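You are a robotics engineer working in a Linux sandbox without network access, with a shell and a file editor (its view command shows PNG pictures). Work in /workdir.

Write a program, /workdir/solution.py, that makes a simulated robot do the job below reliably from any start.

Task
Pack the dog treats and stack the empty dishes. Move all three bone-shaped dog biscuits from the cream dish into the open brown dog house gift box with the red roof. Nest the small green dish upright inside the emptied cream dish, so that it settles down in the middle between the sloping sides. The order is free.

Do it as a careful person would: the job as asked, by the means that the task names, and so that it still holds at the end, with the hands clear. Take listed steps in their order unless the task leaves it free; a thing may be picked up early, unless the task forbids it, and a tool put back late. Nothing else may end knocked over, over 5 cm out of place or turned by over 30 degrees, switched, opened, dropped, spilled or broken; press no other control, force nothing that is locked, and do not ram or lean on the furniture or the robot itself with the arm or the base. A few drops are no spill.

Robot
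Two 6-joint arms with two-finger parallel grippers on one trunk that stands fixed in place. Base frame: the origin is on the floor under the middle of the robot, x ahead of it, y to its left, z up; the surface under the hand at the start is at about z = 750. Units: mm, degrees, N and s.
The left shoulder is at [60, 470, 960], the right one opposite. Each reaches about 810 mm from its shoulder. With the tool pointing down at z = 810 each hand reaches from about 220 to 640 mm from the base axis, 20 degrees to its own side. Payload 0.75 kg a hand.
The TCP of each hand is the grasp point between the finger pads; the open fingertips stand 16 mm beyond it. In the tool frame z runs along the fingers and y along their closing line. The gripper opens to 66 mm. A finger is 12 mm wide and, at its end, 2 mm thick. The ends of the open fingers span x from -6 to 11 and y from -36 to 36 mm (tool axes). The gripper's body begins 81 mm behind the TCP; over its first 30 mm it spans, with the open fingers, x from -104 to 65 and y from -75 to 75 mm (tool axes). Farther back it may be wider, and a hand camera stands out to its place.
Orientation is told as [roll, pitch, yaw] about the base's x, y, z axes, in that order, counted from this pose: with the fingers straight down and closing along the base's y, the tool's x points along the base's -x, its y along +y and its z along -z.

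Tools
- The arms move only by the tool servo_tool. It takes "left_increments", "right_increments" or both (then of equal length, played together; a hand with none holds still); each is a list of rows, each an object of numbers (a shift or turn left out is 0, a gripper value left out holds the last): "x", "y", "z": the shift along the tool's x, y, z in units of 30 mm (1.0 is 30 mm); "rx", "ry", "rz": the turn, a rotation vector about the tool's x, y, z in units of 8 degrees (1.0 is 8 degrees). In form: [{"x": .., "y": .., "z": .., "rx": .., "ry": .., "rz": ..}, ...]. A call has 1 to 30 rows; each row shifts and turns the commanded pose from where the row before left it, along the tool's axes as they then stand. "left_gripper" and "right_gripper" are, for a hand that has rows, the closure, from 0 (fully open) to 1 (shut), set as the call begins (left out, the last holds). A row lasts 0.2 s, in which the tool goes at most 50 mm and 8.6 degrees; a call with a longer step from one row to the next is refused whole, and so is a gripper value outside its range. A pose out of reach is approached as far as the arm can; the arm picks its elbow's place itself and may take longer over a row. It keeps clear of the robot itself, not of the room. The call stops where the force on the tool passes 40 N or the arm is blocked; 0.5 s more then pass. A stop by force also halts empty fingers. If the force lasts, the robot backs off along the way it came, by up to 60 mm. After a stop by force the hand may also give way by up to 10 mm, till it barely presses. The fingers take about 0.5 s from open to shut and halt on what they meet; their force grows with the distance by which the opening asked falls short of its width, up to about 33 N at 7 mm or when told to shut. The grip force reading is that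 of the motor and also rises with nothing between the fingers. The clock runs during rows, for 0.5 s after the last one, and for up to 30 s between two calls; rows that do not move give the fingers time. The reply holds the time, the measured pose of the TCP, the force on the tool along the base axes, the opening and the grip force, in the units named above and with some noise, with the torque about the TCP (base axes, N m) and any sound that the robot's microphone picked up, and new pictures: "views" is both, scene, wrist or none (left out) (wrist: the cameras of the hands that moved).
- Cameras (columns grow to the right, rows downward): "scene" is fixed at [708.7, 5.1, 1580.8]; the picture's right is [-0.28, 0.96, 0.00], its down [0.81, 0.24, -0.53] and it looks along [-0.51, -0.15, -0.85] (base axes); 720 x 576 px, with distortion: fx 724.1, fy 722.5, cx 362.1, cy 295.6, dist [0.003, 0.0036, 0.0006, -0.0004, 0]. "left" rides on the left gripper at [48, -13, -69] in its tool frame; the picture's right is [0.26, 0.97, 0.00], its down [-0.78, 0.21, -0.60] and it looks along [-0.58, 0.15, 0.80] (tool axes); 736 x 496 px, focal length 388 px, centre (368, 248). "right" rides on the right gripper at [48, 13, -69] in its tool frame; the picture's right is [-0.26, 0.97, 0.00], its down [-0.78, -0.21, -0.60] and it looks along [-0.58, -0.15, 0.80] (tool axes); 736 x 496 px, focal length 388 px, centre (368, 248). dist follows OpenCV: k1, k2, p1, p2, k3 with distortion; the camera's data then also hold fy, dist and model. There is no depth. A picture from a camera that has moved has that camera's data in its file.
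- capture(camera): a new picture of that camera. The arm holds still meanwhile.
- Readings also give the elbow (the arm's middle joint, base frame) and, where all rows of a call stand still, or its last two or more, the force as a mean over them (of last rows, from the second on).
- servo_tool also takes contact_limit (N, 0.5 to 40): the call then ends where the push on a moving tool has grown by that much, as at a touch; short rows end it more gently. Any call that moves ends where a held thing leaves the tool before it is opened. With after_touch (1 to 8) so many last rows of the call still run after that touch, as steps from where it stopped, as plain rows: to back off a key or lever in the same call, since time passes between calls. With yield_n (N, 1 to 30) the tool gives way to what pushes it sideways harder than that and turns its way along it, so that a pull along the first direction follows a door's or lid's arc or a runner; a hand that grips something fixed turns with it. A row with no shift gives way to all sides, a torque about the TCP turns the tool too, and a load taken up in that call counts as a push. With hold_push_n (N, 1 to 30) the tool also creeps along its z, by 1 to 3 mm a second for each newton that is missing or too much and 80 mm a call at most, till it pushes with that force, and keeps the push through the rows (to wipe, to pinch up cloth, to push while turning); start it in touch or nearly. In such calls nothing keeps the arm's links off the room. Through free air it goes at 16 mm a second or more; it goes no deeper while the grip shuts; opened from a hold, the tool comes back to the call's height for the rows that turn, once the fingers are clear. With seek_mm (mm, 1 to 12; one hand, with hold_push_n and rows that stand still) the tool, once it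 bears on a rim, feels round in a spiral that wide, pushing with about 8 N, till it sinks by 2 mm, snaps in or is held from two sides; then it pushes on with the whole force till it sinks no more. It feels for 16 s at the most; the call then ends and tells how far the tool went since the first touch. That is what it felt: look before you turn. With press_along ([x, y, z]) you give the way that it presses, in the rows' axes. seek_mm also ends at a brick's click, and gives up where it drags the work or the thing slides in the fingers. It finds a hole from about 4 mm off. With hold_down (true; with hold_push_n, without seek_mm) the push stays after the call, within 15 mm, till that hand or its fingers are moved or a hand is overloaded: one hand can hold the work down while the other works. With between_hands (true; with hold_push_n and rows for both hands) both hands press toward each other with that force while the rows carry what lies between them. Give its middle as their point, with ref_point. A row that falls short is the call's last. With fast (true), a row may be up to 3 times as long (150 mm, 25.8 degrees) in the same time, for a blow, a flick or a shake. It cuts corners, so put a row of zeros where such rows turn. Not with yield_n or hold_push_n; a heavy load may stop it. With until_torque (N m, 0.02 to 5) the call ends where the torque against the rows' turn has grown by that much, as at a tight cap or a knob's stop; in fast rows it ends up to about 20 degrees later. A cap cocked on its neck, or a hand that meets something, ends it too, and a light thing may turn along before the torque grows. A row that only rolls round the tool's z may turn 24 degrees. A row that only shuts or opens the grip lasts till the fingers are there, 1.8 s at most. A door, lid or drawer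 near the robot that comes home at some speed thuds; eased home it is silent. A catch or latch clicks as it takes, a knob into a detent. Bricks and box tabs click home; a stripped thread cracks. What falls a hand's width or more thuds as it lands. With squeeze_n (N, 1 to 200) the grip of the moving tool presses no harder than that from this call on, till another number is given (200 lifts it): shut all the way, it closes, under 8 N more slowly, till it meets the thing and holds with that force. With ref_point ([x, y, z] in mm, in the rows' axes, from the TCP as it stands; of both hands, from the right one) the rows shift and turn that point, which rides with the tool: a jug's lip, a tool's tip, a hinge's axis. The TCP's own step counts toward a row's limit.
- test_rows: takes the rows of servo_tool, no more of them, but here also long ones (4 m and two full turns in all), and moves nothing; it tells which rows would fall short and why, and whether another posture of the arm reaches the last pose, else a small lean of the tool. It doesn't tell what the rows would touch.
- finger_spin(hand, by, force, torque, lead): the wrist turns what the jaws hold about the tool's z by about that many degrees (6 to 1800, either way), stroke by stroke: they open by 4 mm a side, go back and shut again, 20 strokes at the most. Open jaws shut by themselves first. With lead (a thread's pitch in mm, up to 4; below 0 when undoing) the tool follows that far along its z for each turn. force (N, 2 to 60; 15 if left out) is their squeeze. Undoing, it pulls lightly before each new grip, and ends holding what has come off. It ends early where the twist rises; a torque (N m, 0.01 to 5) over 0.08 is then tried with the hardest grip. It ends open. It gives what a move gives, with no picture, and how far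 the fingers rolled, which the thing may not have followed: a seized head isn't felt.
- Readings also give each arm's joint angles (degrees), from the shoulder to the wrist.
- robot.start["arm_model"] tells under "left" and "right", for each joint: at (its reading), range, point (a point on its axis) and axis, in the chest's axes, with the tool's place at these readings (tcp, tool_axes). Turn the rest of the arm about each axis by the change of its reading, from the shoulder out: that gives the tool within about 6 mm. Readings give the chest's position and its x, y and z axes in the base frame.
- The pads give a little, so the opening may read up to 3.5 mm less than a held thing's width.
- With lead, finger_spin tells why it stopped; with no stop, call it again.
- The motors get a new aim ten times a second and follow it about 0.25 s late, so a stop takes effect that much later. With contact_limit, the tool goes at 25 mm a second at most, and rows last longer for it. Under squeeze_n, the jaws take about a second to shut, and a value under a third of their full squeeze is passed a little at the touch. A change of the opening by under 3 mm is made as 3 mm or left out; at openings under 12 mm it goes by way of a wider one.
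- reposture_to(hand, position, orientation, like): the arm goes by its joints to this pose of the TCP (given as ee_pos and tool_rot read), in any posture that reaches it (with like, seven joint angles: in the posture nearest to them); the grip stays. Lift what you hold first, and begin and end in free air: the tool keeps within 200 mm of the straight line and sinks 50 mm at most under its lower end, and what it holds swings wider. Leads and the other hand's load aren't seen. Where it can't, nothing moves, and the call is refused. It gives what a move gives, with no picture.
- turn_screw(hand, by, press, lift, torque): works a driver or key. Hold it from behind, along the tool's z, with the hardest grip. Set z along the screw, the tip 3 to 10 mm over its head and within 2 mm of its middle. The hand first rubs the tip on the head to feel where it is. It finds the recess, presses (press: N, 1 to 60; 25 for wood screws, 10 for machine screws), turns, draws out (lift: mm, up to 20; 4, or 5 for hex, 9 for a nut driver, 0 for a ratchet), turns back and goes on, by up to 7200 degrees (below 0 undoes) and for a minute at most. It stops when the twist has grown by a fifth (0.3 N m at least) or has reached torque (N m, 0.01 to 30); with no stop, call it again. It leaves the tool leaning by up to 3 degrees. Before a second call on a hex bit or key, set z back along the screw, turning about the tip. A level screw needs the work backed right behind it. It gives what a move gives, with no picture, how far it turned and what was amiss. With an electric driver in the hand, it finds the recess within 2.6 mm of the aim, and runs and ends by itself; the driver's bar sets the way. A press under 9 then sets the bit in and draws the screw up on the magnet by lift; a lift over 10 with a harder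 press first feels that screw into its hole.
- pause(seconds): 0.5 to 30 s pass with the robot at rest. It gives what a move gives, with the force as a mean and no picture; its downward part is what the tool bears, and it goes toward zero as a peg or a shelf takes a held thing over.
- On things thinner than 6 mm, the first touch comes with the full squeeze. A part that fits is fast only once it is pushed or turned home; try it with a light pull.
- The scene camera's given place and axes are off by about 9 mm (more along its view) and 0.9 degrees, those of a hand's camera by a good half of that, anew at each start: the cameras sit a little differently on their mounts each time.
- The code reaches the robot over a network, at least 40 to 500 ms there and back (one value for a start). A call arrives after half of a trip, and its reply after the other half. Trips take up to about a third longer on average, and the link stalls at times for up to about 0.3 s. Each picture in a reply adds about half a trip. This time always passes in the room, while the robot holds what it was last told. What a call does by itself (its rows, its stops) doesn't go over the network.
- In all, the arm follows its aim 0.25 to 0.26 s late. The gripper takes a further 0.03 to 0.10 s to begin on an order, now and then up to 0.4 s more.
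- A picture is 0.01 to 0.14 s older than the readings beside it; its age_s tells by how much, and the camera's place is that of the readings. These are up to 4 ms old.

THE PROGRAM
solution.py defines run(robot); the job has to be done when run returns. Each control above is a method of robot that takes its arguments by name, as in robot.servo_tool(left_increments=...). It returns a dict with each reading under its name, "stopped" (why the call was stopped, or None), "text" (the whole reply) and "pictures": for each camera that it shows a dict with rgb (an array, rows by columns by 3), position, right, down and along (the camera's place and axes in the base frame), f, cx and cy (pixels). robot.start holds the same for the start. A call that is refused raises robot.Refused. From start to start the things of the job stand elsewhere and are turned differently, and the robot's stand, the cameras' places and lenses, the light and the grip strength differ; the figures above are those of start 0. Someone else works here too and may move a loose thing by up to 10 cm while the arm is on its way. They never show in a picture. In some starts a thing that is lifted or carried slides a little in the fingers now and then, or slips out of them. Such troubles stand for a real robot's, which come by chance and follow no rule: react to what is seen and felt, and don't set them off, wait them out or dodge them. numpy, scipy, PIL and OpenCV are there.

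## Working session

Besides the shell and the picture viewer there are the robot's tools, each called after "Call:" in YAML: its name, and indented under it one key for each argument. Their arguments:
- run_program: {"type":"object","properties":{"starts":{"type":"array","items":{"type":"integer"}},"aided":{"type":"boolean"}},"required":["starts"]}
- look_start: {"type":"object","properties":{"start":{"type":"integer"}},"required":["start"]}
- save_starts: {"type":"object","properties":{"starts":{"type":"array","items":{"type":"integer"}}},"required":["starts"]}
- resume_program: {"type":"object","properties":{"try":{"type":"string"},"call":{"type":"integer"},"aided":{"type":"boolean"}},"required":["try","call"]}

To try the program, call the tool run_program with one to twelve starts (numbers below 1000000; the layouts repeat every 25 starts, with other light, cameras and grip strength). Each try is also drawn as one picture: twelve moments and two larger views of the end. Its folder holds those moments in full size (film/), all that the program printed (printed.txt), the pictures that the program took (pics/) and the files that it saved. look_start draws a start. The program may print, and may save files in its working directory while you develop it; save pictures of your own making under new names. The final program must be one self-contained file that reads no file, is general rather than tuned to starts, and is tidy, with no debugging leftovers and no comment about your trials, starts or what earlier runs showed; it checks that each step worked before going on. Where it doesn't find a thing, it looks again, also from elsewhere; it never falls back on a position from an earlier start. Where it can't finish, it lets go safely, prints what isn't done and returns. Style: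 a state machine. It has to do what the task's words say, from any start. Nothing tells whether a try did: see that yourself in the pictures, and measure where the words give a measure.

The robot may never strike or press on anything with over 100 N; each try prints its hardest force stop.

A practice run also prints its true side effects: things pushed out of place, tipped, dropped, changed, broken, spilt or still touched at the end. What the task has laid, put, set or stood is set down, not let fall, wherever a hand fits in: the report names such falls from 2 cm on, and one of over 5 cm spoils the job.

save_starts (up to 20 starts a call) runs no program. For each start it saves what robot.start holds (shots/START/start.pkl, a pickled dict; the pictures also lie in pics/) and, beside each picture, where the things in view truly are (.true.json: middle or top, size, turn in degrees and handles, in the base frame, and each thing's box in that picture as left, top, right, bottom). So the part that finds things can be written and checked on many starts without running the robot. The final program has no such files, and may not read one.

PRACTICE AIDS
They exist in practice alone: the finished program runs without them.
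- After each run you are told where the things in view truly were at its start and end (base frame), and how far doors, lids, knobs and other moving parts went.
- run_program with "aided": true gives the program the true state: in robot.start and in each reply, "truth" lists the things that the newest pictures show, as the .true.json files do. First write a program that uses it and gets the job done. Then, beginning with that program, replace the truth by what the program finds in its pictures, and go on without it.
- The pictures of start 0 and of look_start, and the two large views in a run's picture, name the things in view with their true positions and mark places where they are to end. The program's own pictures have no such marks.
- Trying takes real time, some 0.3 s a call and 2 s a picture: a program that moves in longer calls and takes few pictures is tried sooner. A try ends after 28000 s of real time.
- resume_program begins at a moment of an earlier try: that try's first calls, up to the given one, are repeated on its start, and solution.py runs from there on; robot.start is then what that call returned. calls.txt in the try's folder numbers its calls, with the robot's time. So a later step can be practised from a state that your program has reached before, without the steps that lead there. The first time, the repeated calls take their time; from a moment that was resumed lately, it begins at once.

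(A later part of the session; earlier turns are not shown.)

```bash
cd /workdir && cat src/25_things.py src/30_arm.py
```

```text
# ---------------------------------------------------------------------------- the things

class Fingers:
    """The outline of the finger ends, in the tool frame."""

    # z, x from, x to, y from, y to (y counted from the pad).
    SECTIONS = ((16, -0.9, 9.1, 0, 1.6), (-24, -15, 17.1, 3.7, 18.9), (-50, -27, 29, 6, 27), (-60, -27, 29, 6, 27))

    def __init__(self, opening):
        self.both = [np.array([(x, side * (opening / 2 + y), z) for z, *span in self.SECTIONS
                               for x in span[:2] for y in span[2:]]) for side in (1, -1)]

    def outline(self, view, pose):
        parts = [hull_outline(view, pose, finger[:8], 200) for finger in self.both]
        points, normals = (np.concatenate(part) for part in zip(*parts))
        end = points[:, 2] > -15
        return points[end], normals[end], np.full(end.sum(), "dark")


class Dish:
    """A round dish. Its origin is the middle of its underside; wall is (radius, height) outside."""

    REACH, SUPPORT, LEAST_OPENING = 7.0, 0.5, 0.3

    def __init__(self, colour, wall, floor):
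        self.name, self.colour, self.wall, self.floor = f"{colour} dish", colour, np.array(wall, float), floor
        self.radius, self.height = self.wall[-1]
        self.corners = np.concatenate([ring(radius, z, 72) for radius, z in wall])
        self.landmarks = ring(self.radius + 12, self.height, 20)
        heights = floor + (self.height - floor) * np.array([0.08, 0.25, 0.6, 1.0])
        self.solid = np.concatenate([ring(self.radius_at(z) - 4, z, 56) for z in heights]
                                    + [ring(self.radius, self.height, 56), ring(*wall[0], 28)])

    def radius_at(self, z):
        return np.interp(z, self.wall[:, 1], self.wall[:, 0])

    def gap_to(self, points):
        z = points[..., 2]
        return gap_to_block(length(points[..., :2]) - self.radius_at(z), np.maximum(-z, z - self.height))

    def outline(self, view, pose):
        """A faint colour is of use only from close by, and a strong one then shows the rim by itself."""
        close, faint = view.is_close(pose), self.colour in view.FAINT
        if close and not faint:
            return self.rim_outline(view, pose)
        points, normals = hull_outline(view, pose, self.corners, 140)
        return points, normals, np.full(len(points), "" if faint and not close else self.colour)

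    def rim_outline(self, view, pose):
        ways, top = ring(1.0, 0.0, 140), self.height * UP
        sight = apply(inverse(pose), place(view.pose)) - ways * self.radius - top
        far = ((ways - 0.25 * UP) * sight).sum(axis=1) < 0
        points = ways * np.where(far, self.radius, self.radius - 1)[:, None] + top
        return points, across(view, pose, points, np.cross(ways, UP)), np.where(far, self.colour, "")

    def guesses(self, view, near, radius):
        """Places at which the picture has a circle as wide as the rim."""
        step = 2.0
        places = level_grid(near, radius + self.radius + 10, TABLE_Z + self.height, step)
        pixels = view.project(places)
        shown = view.shows(pixels).astype(np.float32)
        flat = read(cv2.GaussianBlur(view.rgb, (0, 0), 0.5 * view.scale_at(near)), pixels)
        dx, dy = (cv2.Sobel(flat, cv2.CV_32F, *order) / 8 for order in ((1, 0), (0, 1)))
        weight = shown / ((dx * dx + dy * dy).sum(axis=2) + 25)
        line = np.arange(-np.ceil(self.radius / step) - 4, np.ceil(self.radius / step) + 5) * step
        x, y = np.meshgrid(line, line)
        band = np.exp(-0.5 * ((np.hypot(x, y) - self.radius + 1) / 2.0) ** 2)
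        band, angle = band / band.sum(), 2 * np.arctan2(y, x)
        score = correlate((dx * dx - dy * dy).sum(axis=2) * weight, band * np.cos(angle))
        score += correlate(2 * (dx * dy).sum(axis=2) * weight, band * np.sin(angle))
        score /= np.maximum(correlate(shown, band), 0.5)
        wall = abs(np.hypot(x, y) - self.radius + 8) < 7
        score += correlate(view.match(self.colour, pixels, 0.5) * shown, wall / wall.sum()) - 0.4
        score[np.linalg.norm(places[..., :2] - near[:2], axis=2) > radius] = 0
        return [upright(*places[at][:2]) for at in peaks(score, 0.15, 8, 4)]

    def same(self, first, second):
        return apart(first, second) < self.radius

    def looks_right(self, view, pose):
        """Whether the wall has the dish's colour and, seen from afar, more of it than the surroundings have."""
        points, normals = hull_outline(view, pose, self.corners, 140)
        around = view.project(apply(pose, points)) + 5 * view.scale_at(place(pose)) * normals
        wall = view.project(apply(pose, ring(self.radius - 4.5, self.height - 1.5, 140)))
        wall = view.match(self.colour, wall, 1.0)[view.shows(wall)]
        around = view.match(self.colour, around, 0.0)[view.shows(around)]
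        if min(len(wall), len(around)) < 8 or np.median(wall) < 0.35:
            return False
        return view.is_close(pose) or np.median(wall) > np.median(around) + 0.08


class Biscuit:
    """A flat bone, long along x. Its origin is its middle."""

    KNOB, KNOB_AT, WAIST, THICKNESS = 4.7, np.array([13.9, 3.6]), 3.5, 9.0
    LENGTH, WIDTH = 2 * (KNOB_AT + KNOB)
    REACH, SUPPORT, LEAST_OPENING = 3.0, 0.68, 2.5
    name = "biscuit"

    def __init__(self):
        ways = ring(1.0, 0.0, 20)
        knobs = [np.r_[self.KNOB_AT * (x, y), 0] + self.KNOB * ways for x in (1, -1) for y in (1, -1)]
        waist = np.array([(x, y * self.WAIST, 0) for x in np.linspace(-7, 7, 7) for y in (1, -1)])
        rim, ways = np.concatenate(knobs + [waist]), np.concatenate([ways] * 4 + [unit(waist * (0, 1, 0))])
        outer = self.outside(rim + 1.2 * ways) > 1.0
        self.rim, self.ways = rim[outer], ways[outer]
        self.corners = np.concatenate([self.rim + UP * side * self.THICKNESS / 2 for side in (1, -1)])
        self.solid = self.corners[::3]

    def outside(self, points):
        """How far points lie outside the bone's shape, seen from above."""
        quarter = np.abs(points[..., :2])
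        bar = np.maximum(quarter[..., 0] - self.KNOB_AT[0], quarter[..., 1] - self.WAIST)
        return np.minimum(np.linalg.norm(quarter - self.KNOB_AT, axis=-1) - self.KNOB, bar)

    def gap_to(self, points):
        half = np.array([self.LENGTH, self.WIDTH, self.THICKNESS]) / 2
        return gap_to_block(*np.moveaxis(abs(points) - half, -1, 0))

    def outline(self, view, pose):
        eye = apply(inverse(pose), place(view.pose))
        points, ways = self.corners, np.concatenate([self.ways] * 2)
        faces, sight = unit(points * UP), eye - points
        edge = ((faces * sight).sum(axis=1) > 0) != ((ways * sight).sum(axis=1) > 0)
        passing = points + 0.5 * (ways + faces) + unit(sight) * np.linspace(-14, 14, 15)[:, None, None]
        edge &= ~((abs(passing[..., 2]) < self.THICKNESS / 2) & (self.outside(passing) < 0)).any(axis=0)
        points, ways, faces = points[edge], ways[edge], faces[edge]
        normals = across(view, pose, points, np.cross(UP, ways))
        outward = view.project(apply(pose, points + ways + faces)) - view.project(apply(pose, points))
        normals *= np.sign((normals * outward).sum(axis=1, keepdims=True))
        return points, normals, np.full(len(points), "biscuit")

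    def guesses(self, view, near, radius):
        """Places and turns at which a bar of the right colour and size lies clear of others."""
        places = level_grid(near, radius + 30, TABLE_Z + 9, 1.5)
        pixels = view.project(places)
        match = read(view.colours["biscuit"], pixels) * view.shows(pixels)
        grid = level_grid((0, 0), 27, 0.0, 1.5)
        yaws, scores = np.arange(0, 180, 12.0), []
        for yaw in yaws:
            distance = self.outside(grid @ turn(z=yaw))
            body, halo = distance < 0, (distance > 2.5) & (distance < 6.5)
            scores.append(correlate(match, body / body.sum() - 1.1 * halo / halo.sum()))
        best, score = np.argmax(scores, axis=0), np.max(scores, axis=0)
        return [upright(*places[at], yaws[best[at]]) for at in peaks(score, 0.33, 7, 10)]

    def width_along(self, held):
        """How far apart the biscuit keeps the fingers."""
        return self.LENGTH if abs(held[1, 0]) > 0.7 else 2 * self.WAIST

    def nearest_twin(self, pose, like):
        """Of the pose and the same turned end for end, the one nearer to another."""
        return pose if axes(pose)[:, 0] @ axes(like)[:, 0] > 0 else pose @ frame(rotation=turn(z=180))

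    def same(self, first, second):
        return self.outside(apply(inverse(first), place(second))) < 2.0

    def looks_right(self, view, pose):
        spine = np.linspace(-15, 15, 11)[:, None] * (1, 0, 0)
        return read(view.colours["biscuit"], view.project(apply(pose, spine))).mean() > 0.6


class Box:
    """The dog house. Its origin is on the table under the ridge, which runs along x.

    The half of the roof over -y is folded back over the other half and leaves the opening.
    """

    HALF_WIDTH, HALF_DEPTH, EAVES, RIDGE, TOP = 37.5, 32.0, 54.0, 86.5, 112.0
    FACES = ((0, 1, 2, 3, 4), (5, 6, 7, 8, 9), (0, 5, 9, 4), (1, 6, 7, 2), (0, 1, 6, 5),
             (10, 11, 12, 13), (14, 15, 16, 17))
    KRAFT, RED = 1, 2
    REACH, SUPPORT = 7.0, 0.6
    name = "box"

    def __init__(self):
        depth = self.HALF_DEPTH
        gable = ((-depth, 0), (depth, 0), (depth, self.EAVES), (0, self.RIDGE), (-depth, self.EAVES))
        corners = [(x, y, z) for x in (-self.HALF_WIDTH, self.HALF_WIDTH) for y, z in gable]
        for y, z in ((38.7, 49.5), (49.5, 111.7)):
            corners += [(-43.4, 0, 88.3), (43.4, 0, 88.3), (43.4, y, z), (-43.4, y, z)]
        self.corners = np.array(corners)
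        self.landmarks = 1.12 * self.corners
        pairs = sorted({tuple(sorted((face[k], face[k - 1]))) for face in self.FACES for k in range(len(face))})
        first, second = np.repeat(np.array(pairs).T, 14, axis=1)
        part = np.tile((np.arange(14) + 0.5) / 14, len(pairs))[:, None]
        self.tangents = self.corners[second] - self.corners[first]
        self.points = self.corners[first] + part * self.tangents
        self.kinds = np.where(first < 10, self.KRAFT, self.RED)
        inner = [self.corners[list(face)].mean(axis=0) * (1 - share) + self.corners[corner] * share
                 for face in self.FACES for corner in face for share in (0.25, 0.5, 0.75)]
        self.solid = np.concatenate([self.points, self.corners, inner])

    def hits(self, view, pose, pixels):
        """The kind of face that each pixel shows (0 for none), and how far off it is."""
        eye, rays = apply(inverse(pose), place(view.pose)), view.rays(pixels) @ axes(pose)
        kind, nearest = np.zeros(len(rays), int), np.full(len(rays), 1e6)
        for face in self.FACES:
            corners = self.corners[list(face)]
            normal = np.cross(corners[1] - corners[0], corners[2] - corners[0])
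            distance = (corners[0] - eye) @ normal / (rays @ normal + 1e-9)
            inward = np.cross(normal, np.roll(corners, -1, axis=0) - corners)
            within = (eye + rays * distance[:, None]) @ inward.T >= (corners * inward).sum(axis=1)
            hit = within.all(axis=1) & (distance > 0) & (distance < nearest)
            kind[hit], nearest[hit] = self.KRAFT if face[0] < 10 else self.RED, distance[hit]
        return kind, nearest

    def outline(self, view, pose):
        places = apply(pose, self.points)
        pixels, normals = view.project(places), across(view, pose, self.points, unit(self.tangents))
        (left, left_off), (right, right_off), (far_left, _), (far_right, _) = (
            self.hits(view, pose, pixels + normals * step) for step in (0.3, -0.3, 3.0, -3.0))
        edge = (left != right) & (far_left == left) & (far_right == right)
        edge &= np.maximum(left, right) == self.kinds
        edge &= np.minimum(left_off, right_off) > np.linalg.norm(places - place(view.pose), axis=1) - 2.5
        normals = normals * np.where(left > right, -1, 1)[:, None]
        return self.points[edge], normals[edge], np.where(self.kinds[edge] == self.RED, "red", "warm")

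    def guesses(self, view, near, radius):
        """Around each large red patch, the places and turns that best explain the colours."""
        places = level_grid(near, radius + 70, TABLE_Z + 95, 3.0)
        pixels = view.project(places)
        red = read(view.colours["red"], pixels) * view.shows(pixels) > 0.5
        _, _, sizes, middles = cv2.connectedComponentsWithStats(red.astype(np.uint8))
        votes = {kind: ((2 * view.colours[name] - 1) * view.free).astype(np.float32)
                 for kind, name in ((self.KRAFT, "kraft"), (self.RED, "red"))}
        shifts = level_grid((0, 0), 54, 0.0, 6.0).reshape(-1, 3)
        ranked = []
        for patch in 1 + np.argsort(-sizes[1:, 4])[:2]:
            if sizes[patch, 4] < 80:
                break
            middle = places[int(middles[patch, 1]), int(middles[patch, 0])]
            grid = level_grid((0, 0), 100, 0.0, 6.0).reshape(-1, 3)[:, :2] * view.scale_at(middle)
            grid += view.project(middle - 40 * UP)
            for yaw in range(0, 360, 12):
                pose = upright(*middle[:2], yaw=yaw)
                kind, distance = self.hits(view, pose, grid)
                surface = place(view.pose) + view.rays(grid) * distance[:, None]
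                score = sum(read(votes[each], view.project(surface[kind == each] + shifts[:, None])).sum(axis=1)
                            for each in votes if (kind == each).any()) + np.zeros(len(shifts))
                ranked.append((score.max(), shifted(pose, shifts[score.argmax()])))
        ranked.sort(key=lambda entry: -entry[0])
        return [pose for score, pose in ranked[:4] if score > 30]

    def same(self, first, second):
        return apart(first, second) < 2 * self.HALF_DEPTH

    def looks_right(self, view, pose):
        return tilt_of(pose) < 12


BOX, BISCUIT = Box(), Biscuit()
CREAM = Dish("cream", ((44, 0), (49, 4.5), (55.5, 17), (60.3, 31), (60.3, 32)), floor=6.5)
GREEN = Dish("green", ((27, 0), (33.5, 5.5), (39.5, 13), (43, 21), (44.5, 28), (44.5, 29)), floor=6.0)


# ---------------------------------------------------------------------------- the arms

DOWN = np.diag([-1.0, 1.0, -1.0])
FULLY_OPEN = 66.0
Load = namedtuple("Load", "shape pose")


class Linkage:
    """The kinematics of one arm. Joints: waist, shoulder, elbow, forearm roll, wrist pitch, spin."""

    UPPER_ARM, FOREARM, HAND = np.array([60.0, 0.0, 300.0]), 300.0, 199.7
    FLANGE = np.array([[0.0, 0.0, 1.0], [0.0, 1.0, 0.0], [-1.0, 0.0, 0.0]])

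    def __init__(self, shoulder):
        self.shoulder = np.array(shoulder, float)

    def pose(self, joints):
        waist, shoulder, elbow, roll, pitch, spin = joints.T
        upper = turn(z=waist) @ turn(y=shoulder)
        fore = upper @ turn(y=elbow - 90)
        tool = fore @ turn(x=roll) @ turn(y=pitch) @ turn(x=spin) @ self.FLANGE
        wrist = self.shoulder + upper @ self.UPPER_ARM + fore[..., 0] * self.FOREARM
        return frame(wrist + tool[..., 2] * self.HAND, tool)

    def wrist(self, pose):
        """The way from the shoulder to the wrist."""
        return place(backed(pose, self.HAND)) - self.shoulder

    def joints(self, pose):
        def angle_between(first, second, opposite):
            cosine = (first ** 2 + second ** 2 - opposite ** 2) / (2 * first * second)
            return np.degrees(np.arccos(np.clip(cosine, -1, 1)))

        wrist, upper, crank = self.wrist(pose), length(self.UPPER_ARM), bearing(self.UPPER_ARM[::-2])
        waist, stretch = bearing(wrist), length(wrist)
        shoulder = np.degrees(np.arccos(wrist[..., 2] / stretch)) - angle_between(upper, stretch, self.FOREARM) - crank
        elbow = 180 + crank - angle_between(upper, self.FOREARM, stretch)
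        rest = transposed(turn(z=waist) @ turn(y=shoulder + elbow - 90)) @ axes(pose) @ self.FLANGE.T
        roll = np.arctan2(rest[..., 1, 0], -rest[..., 2, 0])
        pitch = np.arccos(np.clip(rest[..., 0, 0], -1, 1))
        spin = np.arctan2(rest[..., 0, 1], rest[..., 0, 2])
        return np.stack([waist, shoulder, elbow, *np.degrees([roll, pitch, spin])], -1)


class Arm:
    """One arm with its camera. Poses are corrected for what the camera has shown of the readings' error."""

    # By how much the command must lead each joint when the joint turns down, and when it turns up.
    LEAD = np.array([[-0.17, -2.0, -0.4, -0.3, -0.35, -0.3], [0.17, 0.45, 0.55, 0.3, 0.2, 0.3]])

    def __init__(self, robot, hand):
        self.robot, self.hand = robot, hand
        self.side = 1.0 if hand == "right" else -1.0
        self.linkage = Linkage((60.0, -470.0 * self.side, 960.0))
        self.home = upright(340.0, -450.0 * self.side, 1060.0) @ frame(rotation=DOWN)
        self.skew, self.rise, self.levelled = np.eye(3), 0.0, False
        self.lead, self.stretch = self.LEAD.copy(), 585.0
        self.load = self.picture = None
        self.note(robot.start)
        self.aim = self.reading
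        self.cast = colour_cast(self.picture)
        self.mount = self.find_mount(self.picture)

    def note(self, reply):
        self.reply = reply
        rotation = Rotation.from_euler("xyz", reply[f"{self.hand}_tool_rot"], degrees=True).as_matrix()
        self.reading = frame(reply[f"{self.hand}_ee_pos"], rotation @ DOWN)
        self.opening = float(reply[f"{self.hand}_opening"])
        self.picture = reply["pictures"].get(self.hand) or self.picture

    def find_mount(self, picture):
        """Where the camera really sits on the hand, from how it sees the fingers."""
        given = inverse(self.reading) @ camera_pose(picture)
        seen = fit(View(picture, given, self.cast), Fingers(self.opening), frame(), (4, 4, 4, 0.3, 0.3, 0.3), 10.0)
        return inverse(seen.pose) @ given if seen.support > 0.4 else given

    # -- readings and true poses

    def skew_at(self, pose):
        waist = turn(z=bearing(self.linkage.wrist(pose)))
        return waist @ self.skew @ transposed(waist)

    def true(self, reading):
        return frame(place(reading) + self.rise * UP, self.skew_at(reading) @ axes(reading))

    def as_read(self, pose):
        return frame(place(pose) - self.rise * UP, transposed(self.skew_at(pose)) @ axes(pose))

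    @property
    def pose(self):
        return self.true(self.reading)

    def level_by(self, seen):
        """Correct the hand's pose so that a thing seen from it stands on the table; gives the thing's pose."""
        before = self.pose
        levelling, waist = turn(z=yaw_of(seen)) @ axes(seen).T, turn(z=bearing(self.linkage.wrist(self.reading)))
        self.skew = waist.T @ levelling @ waist @ self.skew
        self.rise += TABLE_Z - place(self.pose @ inverse(before) @ seen)[2]
        return self.pose @ inverse(before) @ seen

    def strain(self, poses):
        """How awkward poses are for the arm: 0 is easy, and above 30 they are to be avoided."""
        readings = self.as_read(poses)
        stretch, joints = length(self.linkage.wrist(readings)), self.linkage.joints(readings)
        _, shoulder, elbow, roll, pitch, spin = joints.T
        return (0.3 * excess(stretch, self.stretch - 20) + 3 * excess(stretch, self.stretch)
                + 0.25 * excess(45, pitch) + 6 * excess(17, pitch) + 4 * excess(pitch, 115)
                + 0.1 * excess(abs(roll), 60) + 4 * excess(abs(roll), 120) + 6 * excess(abs(spin), 160)
                + 0.3 * excess(abs(spin), 130)
                + 4 * excess(elbow, 160) + 4 * excess(shoulder, 65))

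    def wrist_travel(self, poses, start):
        """How far the wrist's joints turn on the way from a start to each pose."""
        ends, start = (self.linkage.joints(self.as_read(each)) for each in (poses, start))
        return abs(ends - start)[..., 3:].sum(axis=-1)

    def within_reach(self, pose):
        """The pose, drawn level toward the shoulder as far as the arm's length asks."""
        wrist = self.linkage.wrist(self.as_read(pose))
        room = np.sqrt(self.stretch ** 2 - wrist[2] ** 2)
        return shifted(pose, -excess(length(wrist[:2]), room) * unit(wrist * (1, 1, 0)))

    # -- moving

    def joint_way(self, first, second, count=30):
        ends = self.linkage.joints(self.as_read(np.array([first, second])))
        return self.true(self.linkage.pose(np.linspace(*ends, count)))

    def follow(self, way, speed, **options):
        """Go along a way of poses, with the command leading each joint by its friction."""
        readings = self.as_read(way)
        effort = np.maximum(length(np.diff(place(readings), axis=0)) / (0.2 * speed),
                            length(turn_between(readings[:-1], readings[1:])) / min(0.06 * speed, 7.0))
        effort = np.r_[0, np.cumsum(effort + 1e-6)]
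        part = np.linspace(0, 1, int(1.2 * effort[-1]) + 2)[1:]
        part = (part - 0.08 * np.sin(2 * np.pi * part)) * effort[-1]
        joints = np.stack([np.interp(part, effort, each) for each in self.linkage.joints(readings).T], 1)
        held = self.linkage.joints(self.reading)
        lead, sense, commands = self.linkage.joints(self.aim) - held, np.zeros(6), []
        for row in joints:
            turning = abs(row - held) > 0.08
            sense[turning], held[turning] = np.sign(row - held)[turning], row[turning]
            lead[turning] = np.where(sense > 0, self.lead[1], self.lead[0])[turning]
            commands.append(held + lead)
        self.send(self.linkage.pose(np.array(commands)), **options)
        shortfall = np.clip(held - self.linkage.joints(self.reading), -0.6, 0.6)
        self.lead += 0.5 * shortfall * (np.array([[-1], [1]]) == sense)

    def send(self, aims=(), rests=0, opening=None, look=None, **options):
        """Command a series of poses and then some rows of rest; look names the pictures wanted at the end."""
        rows, ends = [], []
        for aim in aims:
            last = ends[-1] if ends else self.aim
            count = 2 + int(max(length(place(aim) - place(last)) / 48, length(turn_between(last, aim)) / 8.3))
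            steps = line_between(last, aim, count)
            for before, after in zip(steps, steps[1:]):
                shift, spin = place(inverse(before) @ after) / 30, turn_between(before, after) / 8
                rows.append(dict(zip(("x", "y", "z", "rx", "ry", "rz"), map(float, (*shift, *spin)))))
                ends.append(after)
        rests = max(rests, 1 if look else 0)
        rows, ends = rows + [{}] * rests, ends + [ends[-1] if ends else self.aim] * rests
        if opening is not None:
            options[f"{self.hand}_gripper"] = float(np.clip(1 - opening / FULLY_OPEN, 0, 1))
        for first in range(0, len(rows), 30):
            last = min(first + 30, len(rows))
            views = look if look and last == len(rows) else "none"
            self.note(self.robot.servo_tool(**{f"{self.hand}_increments": rows[first:last]}, views=views, **options))
            self.aim = ends[last - 1]
            if self.reply["stopped"] or "out of reach" in self.reply["text"]:
                self.halt(self.reply["stopped"] or "out of reach")

    def halt(self, reason):
        """Take note of a stop. Friction reads as force on an outstretched arm, which then keeps shorter."""
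        self.aim = self.reading
        if "force" in reason and length(self.linkage.wrist(self.reading)) > self.stretch - 30:
            self.stretch = max(self.stretch - 12, 545.0)
        raise Setback(f"the {self.hand} arm stopped: {reason}")

    def view(self, with_load=False):
        """The newest picture of the hand's camera, without the fingers and, as a rule, what they hold."""
        view = View(self.picture, self.pose @ self.mount, self.cast)
        for finger in Fingers(self.opening + (2.0 if self.load else 0.0)).both:
            view.hide(apply(self.pose, finger))
        if self.load and not with_load:
            view.hide(apply(self.pose @ self.load.pose, self.load.shape.corners), border=8)
        return view
```

```bash
cd /workdir && cat src/40_plan.py src/45_table.py
```

```text
# ---------------------------------------------------------------------------- planning

# The hand in the tool frame. Fingers: z, x from, x to, y from, y to (y counted from the pad).
FINGER = np.array([(-73, -27, 29, 6, 27), (-50, -27, 29, 6, 27), (-36, -22, 21, 4.8, 23),
                   (-24, -15, 17, 3.7, 19), (16, -2, 10, 0, 2)], float)
# Rail, body and camera: x from, x to, half width in y, z from, z to.
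BLOCKS = ((-32, 32, 75, -112, -72), (-104, 65, 75, -200, -81), (34, 66, 32, -81, -55))
PAD_X, TIP_Z = 4.0, 16.0
# How the fingers lean, and how far they reach down, on the green dish's wall.
PINCH_LEAN, PINCH_DEPTH = 22.0, 17.0
# The front edge of the robot's own stand.
STAND = np.array([(x, y, 835.0) for x in (110, 155) for y in range(-600, 601, 30)])
# The hand and a biscuit travel this high over the table.
TRAVEL_HEIGHT = BOX.TOP + 20
# Above this cost a plan is not carried out.
TOO_COSTLY = 150.0

Plan = namedtuple("Plan", "cost pose opening")


def gap_to_hand(tools, opening, points, body_margin=0.0):
    """For each tool pose, the distance from the hand to the nearest of the points."""
    x, y, z = np.moveaxis(apply(inverse(tools), points), -1, 0)
    y, pad = abs(y), np.reshape(opening, (-1, 1)) / 2
    left, right, inner, outer = (np.interp(z, FINGER[:, 0], each) for each in FINGER.T[1:])
    gap = gap_to_block(0.95 * np.maximum(left - x, x - right), np.maximum(pad + inner - y, 0.92 * (y - pad - outer)),
                       np.maximum(z - TIP_Z, FINGER[0, 0] - z))
    for left, right, half, back, front in BLOCKS:
        body = gap_to_block(np.maximum(left - x, x - right), y - half, np.maximum(back - z, z - front))
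        gap = np.minimum(gap, body - body_margin)
    return gap.min(axis=-1)


def gap_to_load(tools, load, points):
    if load is None:
        return np.full(len(tools), np.inf)
    return load.shape.gap_to(apply(inverse(tools @ load.pose), points)).min(axis=-1)


def clearance(arm, tools, opening, points, body_margin=0.0):
    return np.minimum(gap_to_hand(tools, opening, points, body_margin), gap_to_load(tools, arm.load, points))


def lowest(tools, load=None, opening=FULLY_OPEN):
    """The height over the table of the lowest point of hand and load; with no opening, without the fingers."""
    corners = [np.array([(x, side * half, z) for *xs, half, _, z in BLOCKS for x in xs for side in (1, -1)])]
    corners += [] if opening is None else Fingers(opening).both
    corners += [apply(load.pose, load.shape.solid[::5])] if load else []
    return apply(tools, np.concatenate(corners))[..., 2].min(axis=-1) - TABLE_Z


def nearby(points, pose, radius):
    return np.concatenate([points[apart(frame(points), pose) < radius], STAND[:1]])


def search(cost, starts, widths, rounds, size=64):
    """The cheapest parameters found by drawing ever more narrowly around each start."""
    random, best = np.random.default_rng(0), (np.inf, None)
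    for middle in np.array(starts, float):
        spread = np.array(widths, float)
        for _ in range(rounds):
            tries = np.vstack([middle, middle + spread * random.standard_normal((size, len(middle)))])
            costs = cost(tries)
            best = min(best, (costs.min(), tries[costs.argmin()]), key=lambda entry: entry[0])
            elite = tries[np.argsort(costs)[:size // 7]]
            middle, spread = elite.mean(axis=0), 0.6 * elite.std(axis=0) + 0.4 * spread
    return best


def plan_pick(arm, biscuit, obstacles):
    """A grip on a biscuit, by its ends or else by its waist, with the fingertips just off what it lies on."""
    obstacles, spine = nearby(obstacles, biscuit, 260), axes(biscuit)[:, 0]
    plans = []
    for closing, width, dislike in ((spine, BISCUIT.LENGTH, 0), (unit(np.cross(UP, spine)), 2 * BISCUIT.WAIST + 2, 25)):
        down = unit(closing * closing[2] - UP)
        for way in (closing, -closing):
            square = frame(place(biscuit), np.stack([np.cross(way, down), way, down], 1))

            def poses(tries):
                lean, x, y, _ = tries.T
                depth = (2.6 - 5 * abs(np.sin(np.radians(lean)))) / np.cos(np.radians(np.clip(lean, -60, 60)))
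                return square @ frame(rotation=turn(y=lean)) @ frame(np.stack([x - PAD_X, y, depth - TIP_Z], 1))

            def cost(tries):
                tools, (lean, x, y, slack) = poses(tries), tries.T
                gap = np.min([gap_to_hand(backed(tools, back), width + slack, obstacles, 14) for back in (0, 12)], 0)
                return (dislike + arm.strain(tools) + arm.strain(backed(tools, 50))
                        + 0.03 * arm.wrist_travel(tools, arm.pose) + 0.04 * lean ** 2 + 3 * x ** 2 + 0.2 * y ** 2
                        + excess(4, gap) ** 2 + 30 * excess(0.5, gap) + 5 * excess(30, lowest(tools, opening=None))
                        + 0.1 * slack + 2 * excess(6, slack / 2 - abs(y)) ** 2)

            if not plans or min(plan.cost for plan in plans) > dislike:
                least, found = search(cost, [(0, 0, 0, 12)], (14, 0.7, 1, 2), 8, 42)
                plans.append(Plan(least, poses(found[None])[0], width + found[3]))
    return min(plans, key=lambda plan: plan.cost)


def plan_release(arm, box, held, width, obstacles):
    """The lowest pose in the box's opening from which a held biscuit drops clear of the walls."""
    load, opening = Load(BISCUIT, held), width + 7
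    obstacles, rims = nearby(obstacles, box, 260)[::2], apply(box, BOX.solid[BOX.solid[:, 2] > 30])
    grip = frame(-place(held))
    spin = -bearing(DOWN @ axes(held)[:, 0])
    way = apply(inverse(box), arm.linkage.shoulder)
    lean = np.degrees(np.arcsin(np.clip((length(way[:2]) - arm.stretch + 20) / 200, 0, 0.85)))
    lean = lean * unit(np.cross(UP, way))[:2]

    def poses(tries):
        rotation = turn(tries[:, 3], tries[:, 4]) @ turn(z=tries[:, 5]) @ DOWN
        return box @ frame(tries[:, :3], rotation) @ grip

    def cost(tries):
        tools = poses(tries)
        gap = np.min([np.minimum(gap_to_hand(backed(tools, back), opening, rims, 8),
                                 gap_to_load(backed(tools, back), load, rims) - 0.5) for back in (0, 14, 30)], axis=0)
        x, y, z = np.moveaxis(apply(inverse(box) @ tools @ held, BISCUIT.solid), -1, 0)
        under_roof = np.maximum(-y, 0.7 * (BOX.RIDGE - y - z))
        inside = np.minimum(np.minimum(BOX.HALF_WIDTH - abs(x), y + BOX.HALF_DEPTH), under_roof).min(axis=-1)
        return (0.5 * tries[:, 2] + 0.1 * length(tries[:, 3:5]) + arm.strain(tools) + arm.strain(backed(tools, 60))
                + 14 * excess(5.5, gap) + 8 * excess(7, inside) + 5 * excess(34, z.min(axis=-1))
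                + 3 * excess(15, gap_to_hand(tools, opening, obstacles))
                + 3 * excess(40, lowest(tools, opening=None)) + 0.015 * arm.wrist_travel(tools, arm.pose))

    starts = [(0, -15, 85, *lean, spin + flip) for flip in (0, 180)]
    least, found = search(cost, starts, (5, 5, 18, 12, 12, 8), 16)
    return Plan(least, poses(found[None])[0], opening)


def plan_pinch(arm, dish, nest, obstacles):
    """The easiest grip on the green dish's wall, and the pose in which that grip holds it in the nest."""
    step, cramped = 8.0, apart(dish, nest) < GREEN.radius + CREAM.radius
    opening, depth = (18, PINCH_DEPTH - 3) if cramped else (24, PINCH_DEPTH)
    side, spin = np.meshgrid(np.arange(0, 360, step), (-90, 90))
    rims = frame((GREEN.radius - 0.8, 0, GREEN.height), turn(y=PINCH_LEAN) @ turn(z=spin.ravel()) @ DOWN)
    grips = frame(rotation=turn(z=side.ravel())) @ rims @ frame((-PAD_X, 0, depth - TIP_Z))
    less_in_view = spin * arm.side > 0
    dish = dish @ frame(rotation=turn(z=-yaw_of(dish)))

    def costs_at(pose, opening=4):
        tools, near = pose @ grips, nearby(obstacles, pose, 260)
        gap = np.min([gap_to_hand(backed(tools, back), opening, near, 30) for back in (0, 25, 50)], axis=0)
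        costs = (arm.strain(tools) + arm.strain(backed(tools, 60)) + 1.5 * excess(5, gap) + 6 * excess(-15, gap)
                 + 2 * excess(4, gap_to_hand(tools, opening, near)) ** 2
                 + 0.1 * abs(arm.linkage.joints(tools)[:, 3]) + 5 * excess(3, lowest(tools, opening=opening)))
        return costs.reshape(side.shape)

    way = shifted(line_between(dish, nest, 6)[1:-1], CREAM.height * UP)
    stations = [costs_at(dish, opening), *map(costs_at, way), costs_at(nest)]

    def totals(steps):
        """The cost of each grip if the dish is turned by so many steps on the way."""
        first, *between, last = (np.roll(costs, -round(steps * k / 5), axis=1) for k, costs in enumerate(stations))
        return (first + last + 0.5 * np.max(between, axis=0) + 0.6 * abs(steps) + 15 * less_in_view).ravel()

    steps = min(range(-12, 13), key=lambda steps: totals(steps).min())
    grip = grips[totals(steps).argmin()]
    return Plan(totals(steps).min(), dish @ grip, opening), nest @ frame(rotation=turn(z=step * steps)) @ grip


def plan_look(arm, points, like, obstacles):
    """A pose at travelling height, turned about like another, whose camera has the points in free view."""
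    middle, view = points.mean(axis=0), arm.view()
    lean, spin = np.reshape(np.meshgrid(np.arange(0, 56, 5.0), np.arange(0, 360, 20.0)), (2, -1))
    rotations = turn(z=bearing(middle - arm.linkage.shoulder)) @ turn(y=-lean) @ turn(z=spin) @ DOWN
    rotations = np.concatenate([rotations, axes(like)[None]])
    pixels = np.array([(u, v) for u in range(130, 611, 80) for v in (95, 130, 170)], float)
    sights = view.rays(pixels) @ axes(arm.pose)
    offsets = np.concatenate([place(arm.mount) + distance * sights for distance in (210, 260, 330)])
    tools = (frame(middle, rotations)[:, None] @ frame(-offsets)).reshape(-1, 4, 4)
    costs = (arm.strain(tools) + 0.25 * length(turn_between(like, tools)) + 0.15 * length(place(tools) - middle)
             + 3 * excess(TRAVEL_HEIGHT, lowest(tools, arm.load)))
    tools, costs = (each[np.argsort(costs)[:1200]] for each in (tools, costs))
    eyes = place(tools @ arm.mount)
    slant = np.degrees(np.arccos(unit(eyes - middle)[:, 2]))
    shown = view.shows(view.project(apply(arm.pose @ inverse(tools), points)))
    costs += 150 * (1 - shown.mean(axis=1)) + 0.6 * excess(slant, 25) + 3 * excess(STAND[:, 0].max() + 40, eyes[:, 0])
    costs += 3 * excess(30, clearance(arm, tools, FULLY_OPEN, obstacles[::4]))
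    return arm.within_reach(tools[costs.argmin()])


def plan_way(arm, goal, obstacles):
    """A way up, across and down that keeps the travelling height and stays clear of the obstacles."""
    for height in TRAVEL_HEIGHT + np.arange(0, 160, 20):
        first, second = (arm.within_reach(shifted(pose, excess(height, lowest(pose, arm.load)) * UP))
                         for pose in (arm.pose, goal))
        over = arm.joint_way(first, second)
        if lowest(over, arm.load).min() > TRAVEL_HEIGHT - 8 and clearance(arm, over, FULLY_OPEN, obstacles).min() > 15:
            break
    return np.concatenate([line_between(arm.pose, first), over, line_between(second, goal)])


def plan_low_way(arm, start, goal, obstacles):
    """The straight way for a held thing, bent sideways as far as is needed to pass the obstacles."""
    held = line_between(start @ arm.load.pose, goal @ arm.load.pose, 40)
    aside = np.sin(np.linspace(0, np.pi, 40))[:, None] * unit(np.cross(UP, place(held[-1]) - place(held[0])))
    bends = np.arange(-140, 141, 20)
    ways = [shifted(held, bend * aside) @ inverse(arm.load.pose) for bend in bends]
    costs = [np.mean(arm.strain(way) + excess(20, clearance(arm, way, arm.opening, obstacles, 5)) ** 2)
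             for way in ways]
    return ways[np.argmin(costs + 0.1 * abs(bends))]


# ---------------------------------------------------------------------------- what is where

WORK_MIDDLE, WORK_RADIUS = np.array([410.0, -40.0, TABLE_Z]), 430.0
# Loose biscuits are looked for as far as the hands reach, and beside the box once all have been let go in it.
BISCUIT_RADIUS, BESIDE_BOX = 295.0, 100.0


class Table:
    """The poses of the things as last seen, and what the fixed camera adds to them."""

    def __init__(self, robot):
        self.robot = robot
        self.things, self.biscuits = {}, []
        self.dismissed = []
        self.cast = colour_cast(robot.start["pictures"]["scene"])
        self.shift, self.aligned = np.zeros(3), False

    def obstacles(self, *left_out):
        solids = [apply(pose, shape.solid) for shape, pose in self.things.items() if shape not in left_out]
        return np.concatenate([STAND] + solids)

    def dish_under(self, pose, dishes=(GREEN, CREAM)):
        inside = (dish for dish in dishes if dish in self.things and apart(self.things[dish], pose) < dish.radius - 6)
        return next(inside, None)

    def floor_under(self, pose, dishes=(GREEN, CREAM)):
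        dish = self.dish_under(pose, dishes)
        return place(self.things[dish])[2] + dish.floor if dish else TABLE_Z

    def dishes_apart(self, green):
        return apart(green, self.things[CREAM]) if CREAM in self.things else np.inf

    def may_lean(self, shape, pose):
        """Whether this is the green dish, at a place where it would rest on the cream dish's side."""
        return shape is GREEN and 10 < self.dishes_apart(pose) < GREEN.radius + CREAM.radius - 5

    def standing(self, view, dish, seen):
        """The pose of a dish that is seen there and stands level on what is under it."""
        pose = upright(*(apply(seen, dish.height * UP) - dish.height * UP))
        return view.slid_to(pose, self.floor_under(pose, [CREAM] if dish is GREEN else []))

    def free_spot(self, near, radius):
        """The nearest place on the table at which a thing of that radius is clear of the others."""
        spots = frame(level_grid(place(near), 140, TABLE_Z, 10).reshape(-1, 3))
        others = np.array([*self.things.values(), *frame(STAND)])
        gap = apart(spots[:, None], others).min(axis=1) - radius - CREAM.radius
        return spots[np.argmin(apart(spots, near) + 20 * excess(10, gap))]

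    # -- the fixed camera

    def scene(self, reply=None):
        picture = (reply or self.robot.capture(camera="scene"))["pictures"]["scene"]
        return View(picture, shifted(camera_pose(picture), self.shift), self.cast)

    def align(self, view, shape):
        """Shift the fixed camera so that it agrees with what a hand has just seen of a thing."""
        found = find(view, shape, place(self.things[shape]), 45, (15, 15, 12, 0.5, 0.5, 15))
        if found and found[0].support > 0.8 and found[0].shown > 0.8:
            correction = place(self.things[shape]) - place(found[0].pose)
            self.shift, self.aligned = self.shift + correction, True
            view.pose = shifted(view.pose, correction)

    def watch(self, view, shapes):
        """Take over from the fixed camera the things that are new or that have been moved."""
        height_doubt, limit = (3, 20) if self.aligned else (12, 45)
        for shape in shapes:
            found = find(view, shape, WORK_MIDDLE, WORK_RADIUS, (15, 15, height_doubt, 0.5, 0.5, 15))
            seen = next((each for each in found if not self.is_dismissed(shape, each.pose)), None)
            known = self.things.get(shape)
            if seen and (known is None or seen.support > 0.75 and differs(shape, known, seen.pose, limit)):
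                self.things[shape] = upright(*place(seen.pose)[:2], yaw=yaw_of(seen.pose))

    def survey(self, reply=None, all_packed=False):
        view = self.scene(reply)
        self.watch(view, (BOX, CREAM, GREEN))
        if all_packed and BOX in self.things:
            found = self.find_biscuits(view, place(self.things[BOX]), BESIDE_BOX)
        else:
            found = self.find_biscuits(view, WORK_MIDDLE, BISCUIT_RADIUS)
        self.biscuits = [pose for pose in found if not self.is_dismissed(BISCUIT, pose)]

    def is_dismissed(self, shape, pose):
        """Whether a hand has gone for such a thing at that place in vain."""
        return any(other is shape and apart(pose, at) < 15 for other, at in self.dismissed)

    # -- biscuits

    def find_biscuits(self, view, near, radius, height_doubt=1.0):
        """The biscuits outside the box that a picture shows, lying flat, aslant or on edge."""
        if BOX in self.things:
            view.hide(apply(self.things[BOX], BOX.corners), border=4)
        sightings = []
        for guess in BISCUIT.guesses(view, near, radius):
            guess = view.slid_to(guess, self.floor_under(guess) + BISCUIT.THICKNESS / 2)
            best = fit(view, BISCUIT, guess, (5, 5, height_doubt, 0.3, 0.3, 15), BISCUIT.REACH)
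            if best.support < 0.85:
                for other in (guess, guess @ frame((0, 0, 4), turn(x=90))):
                    loose = fit(view, BISCUIT, shifted(other, 3 * UP), (5, 5, 5, 12, 12, 15), BISCUIT.REACH)
                    best = max(best, loose._replace(support=loose.support - 0.1), key=merit)
            sightings.append(best)
        return [each.pose for each in distinct(view, BISCUIT, sightings)]

    def is_accounted_for(self, biscuit):
        return self.dish_under(biscuit) is not None or any(apart(biscuit, known) < 25 for known in self.biscuits)

    def forget_biscuits(self, around, radius):
        self.biscuits = [pose for pose in self.biscuits if apart(pose, around) > radius]

    def update_biscuits(self, view, around, radius):
        """Replace the known biscuits around a pose by those that the picture shows there."""
        found = self.find_biscuits(view, place(around), radius)
        self.forget_biscuits(around, radius)
        self.biscuits = found + [pose for pose in self.biscuits if all(apart(pose, other) > 14 for other in found)]
        return found


def differs(shape, first, second, limit):
    return apart(first, second) > limit or shape is BOX and length(turn_between(first, second)) > 0.7 * limit
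```

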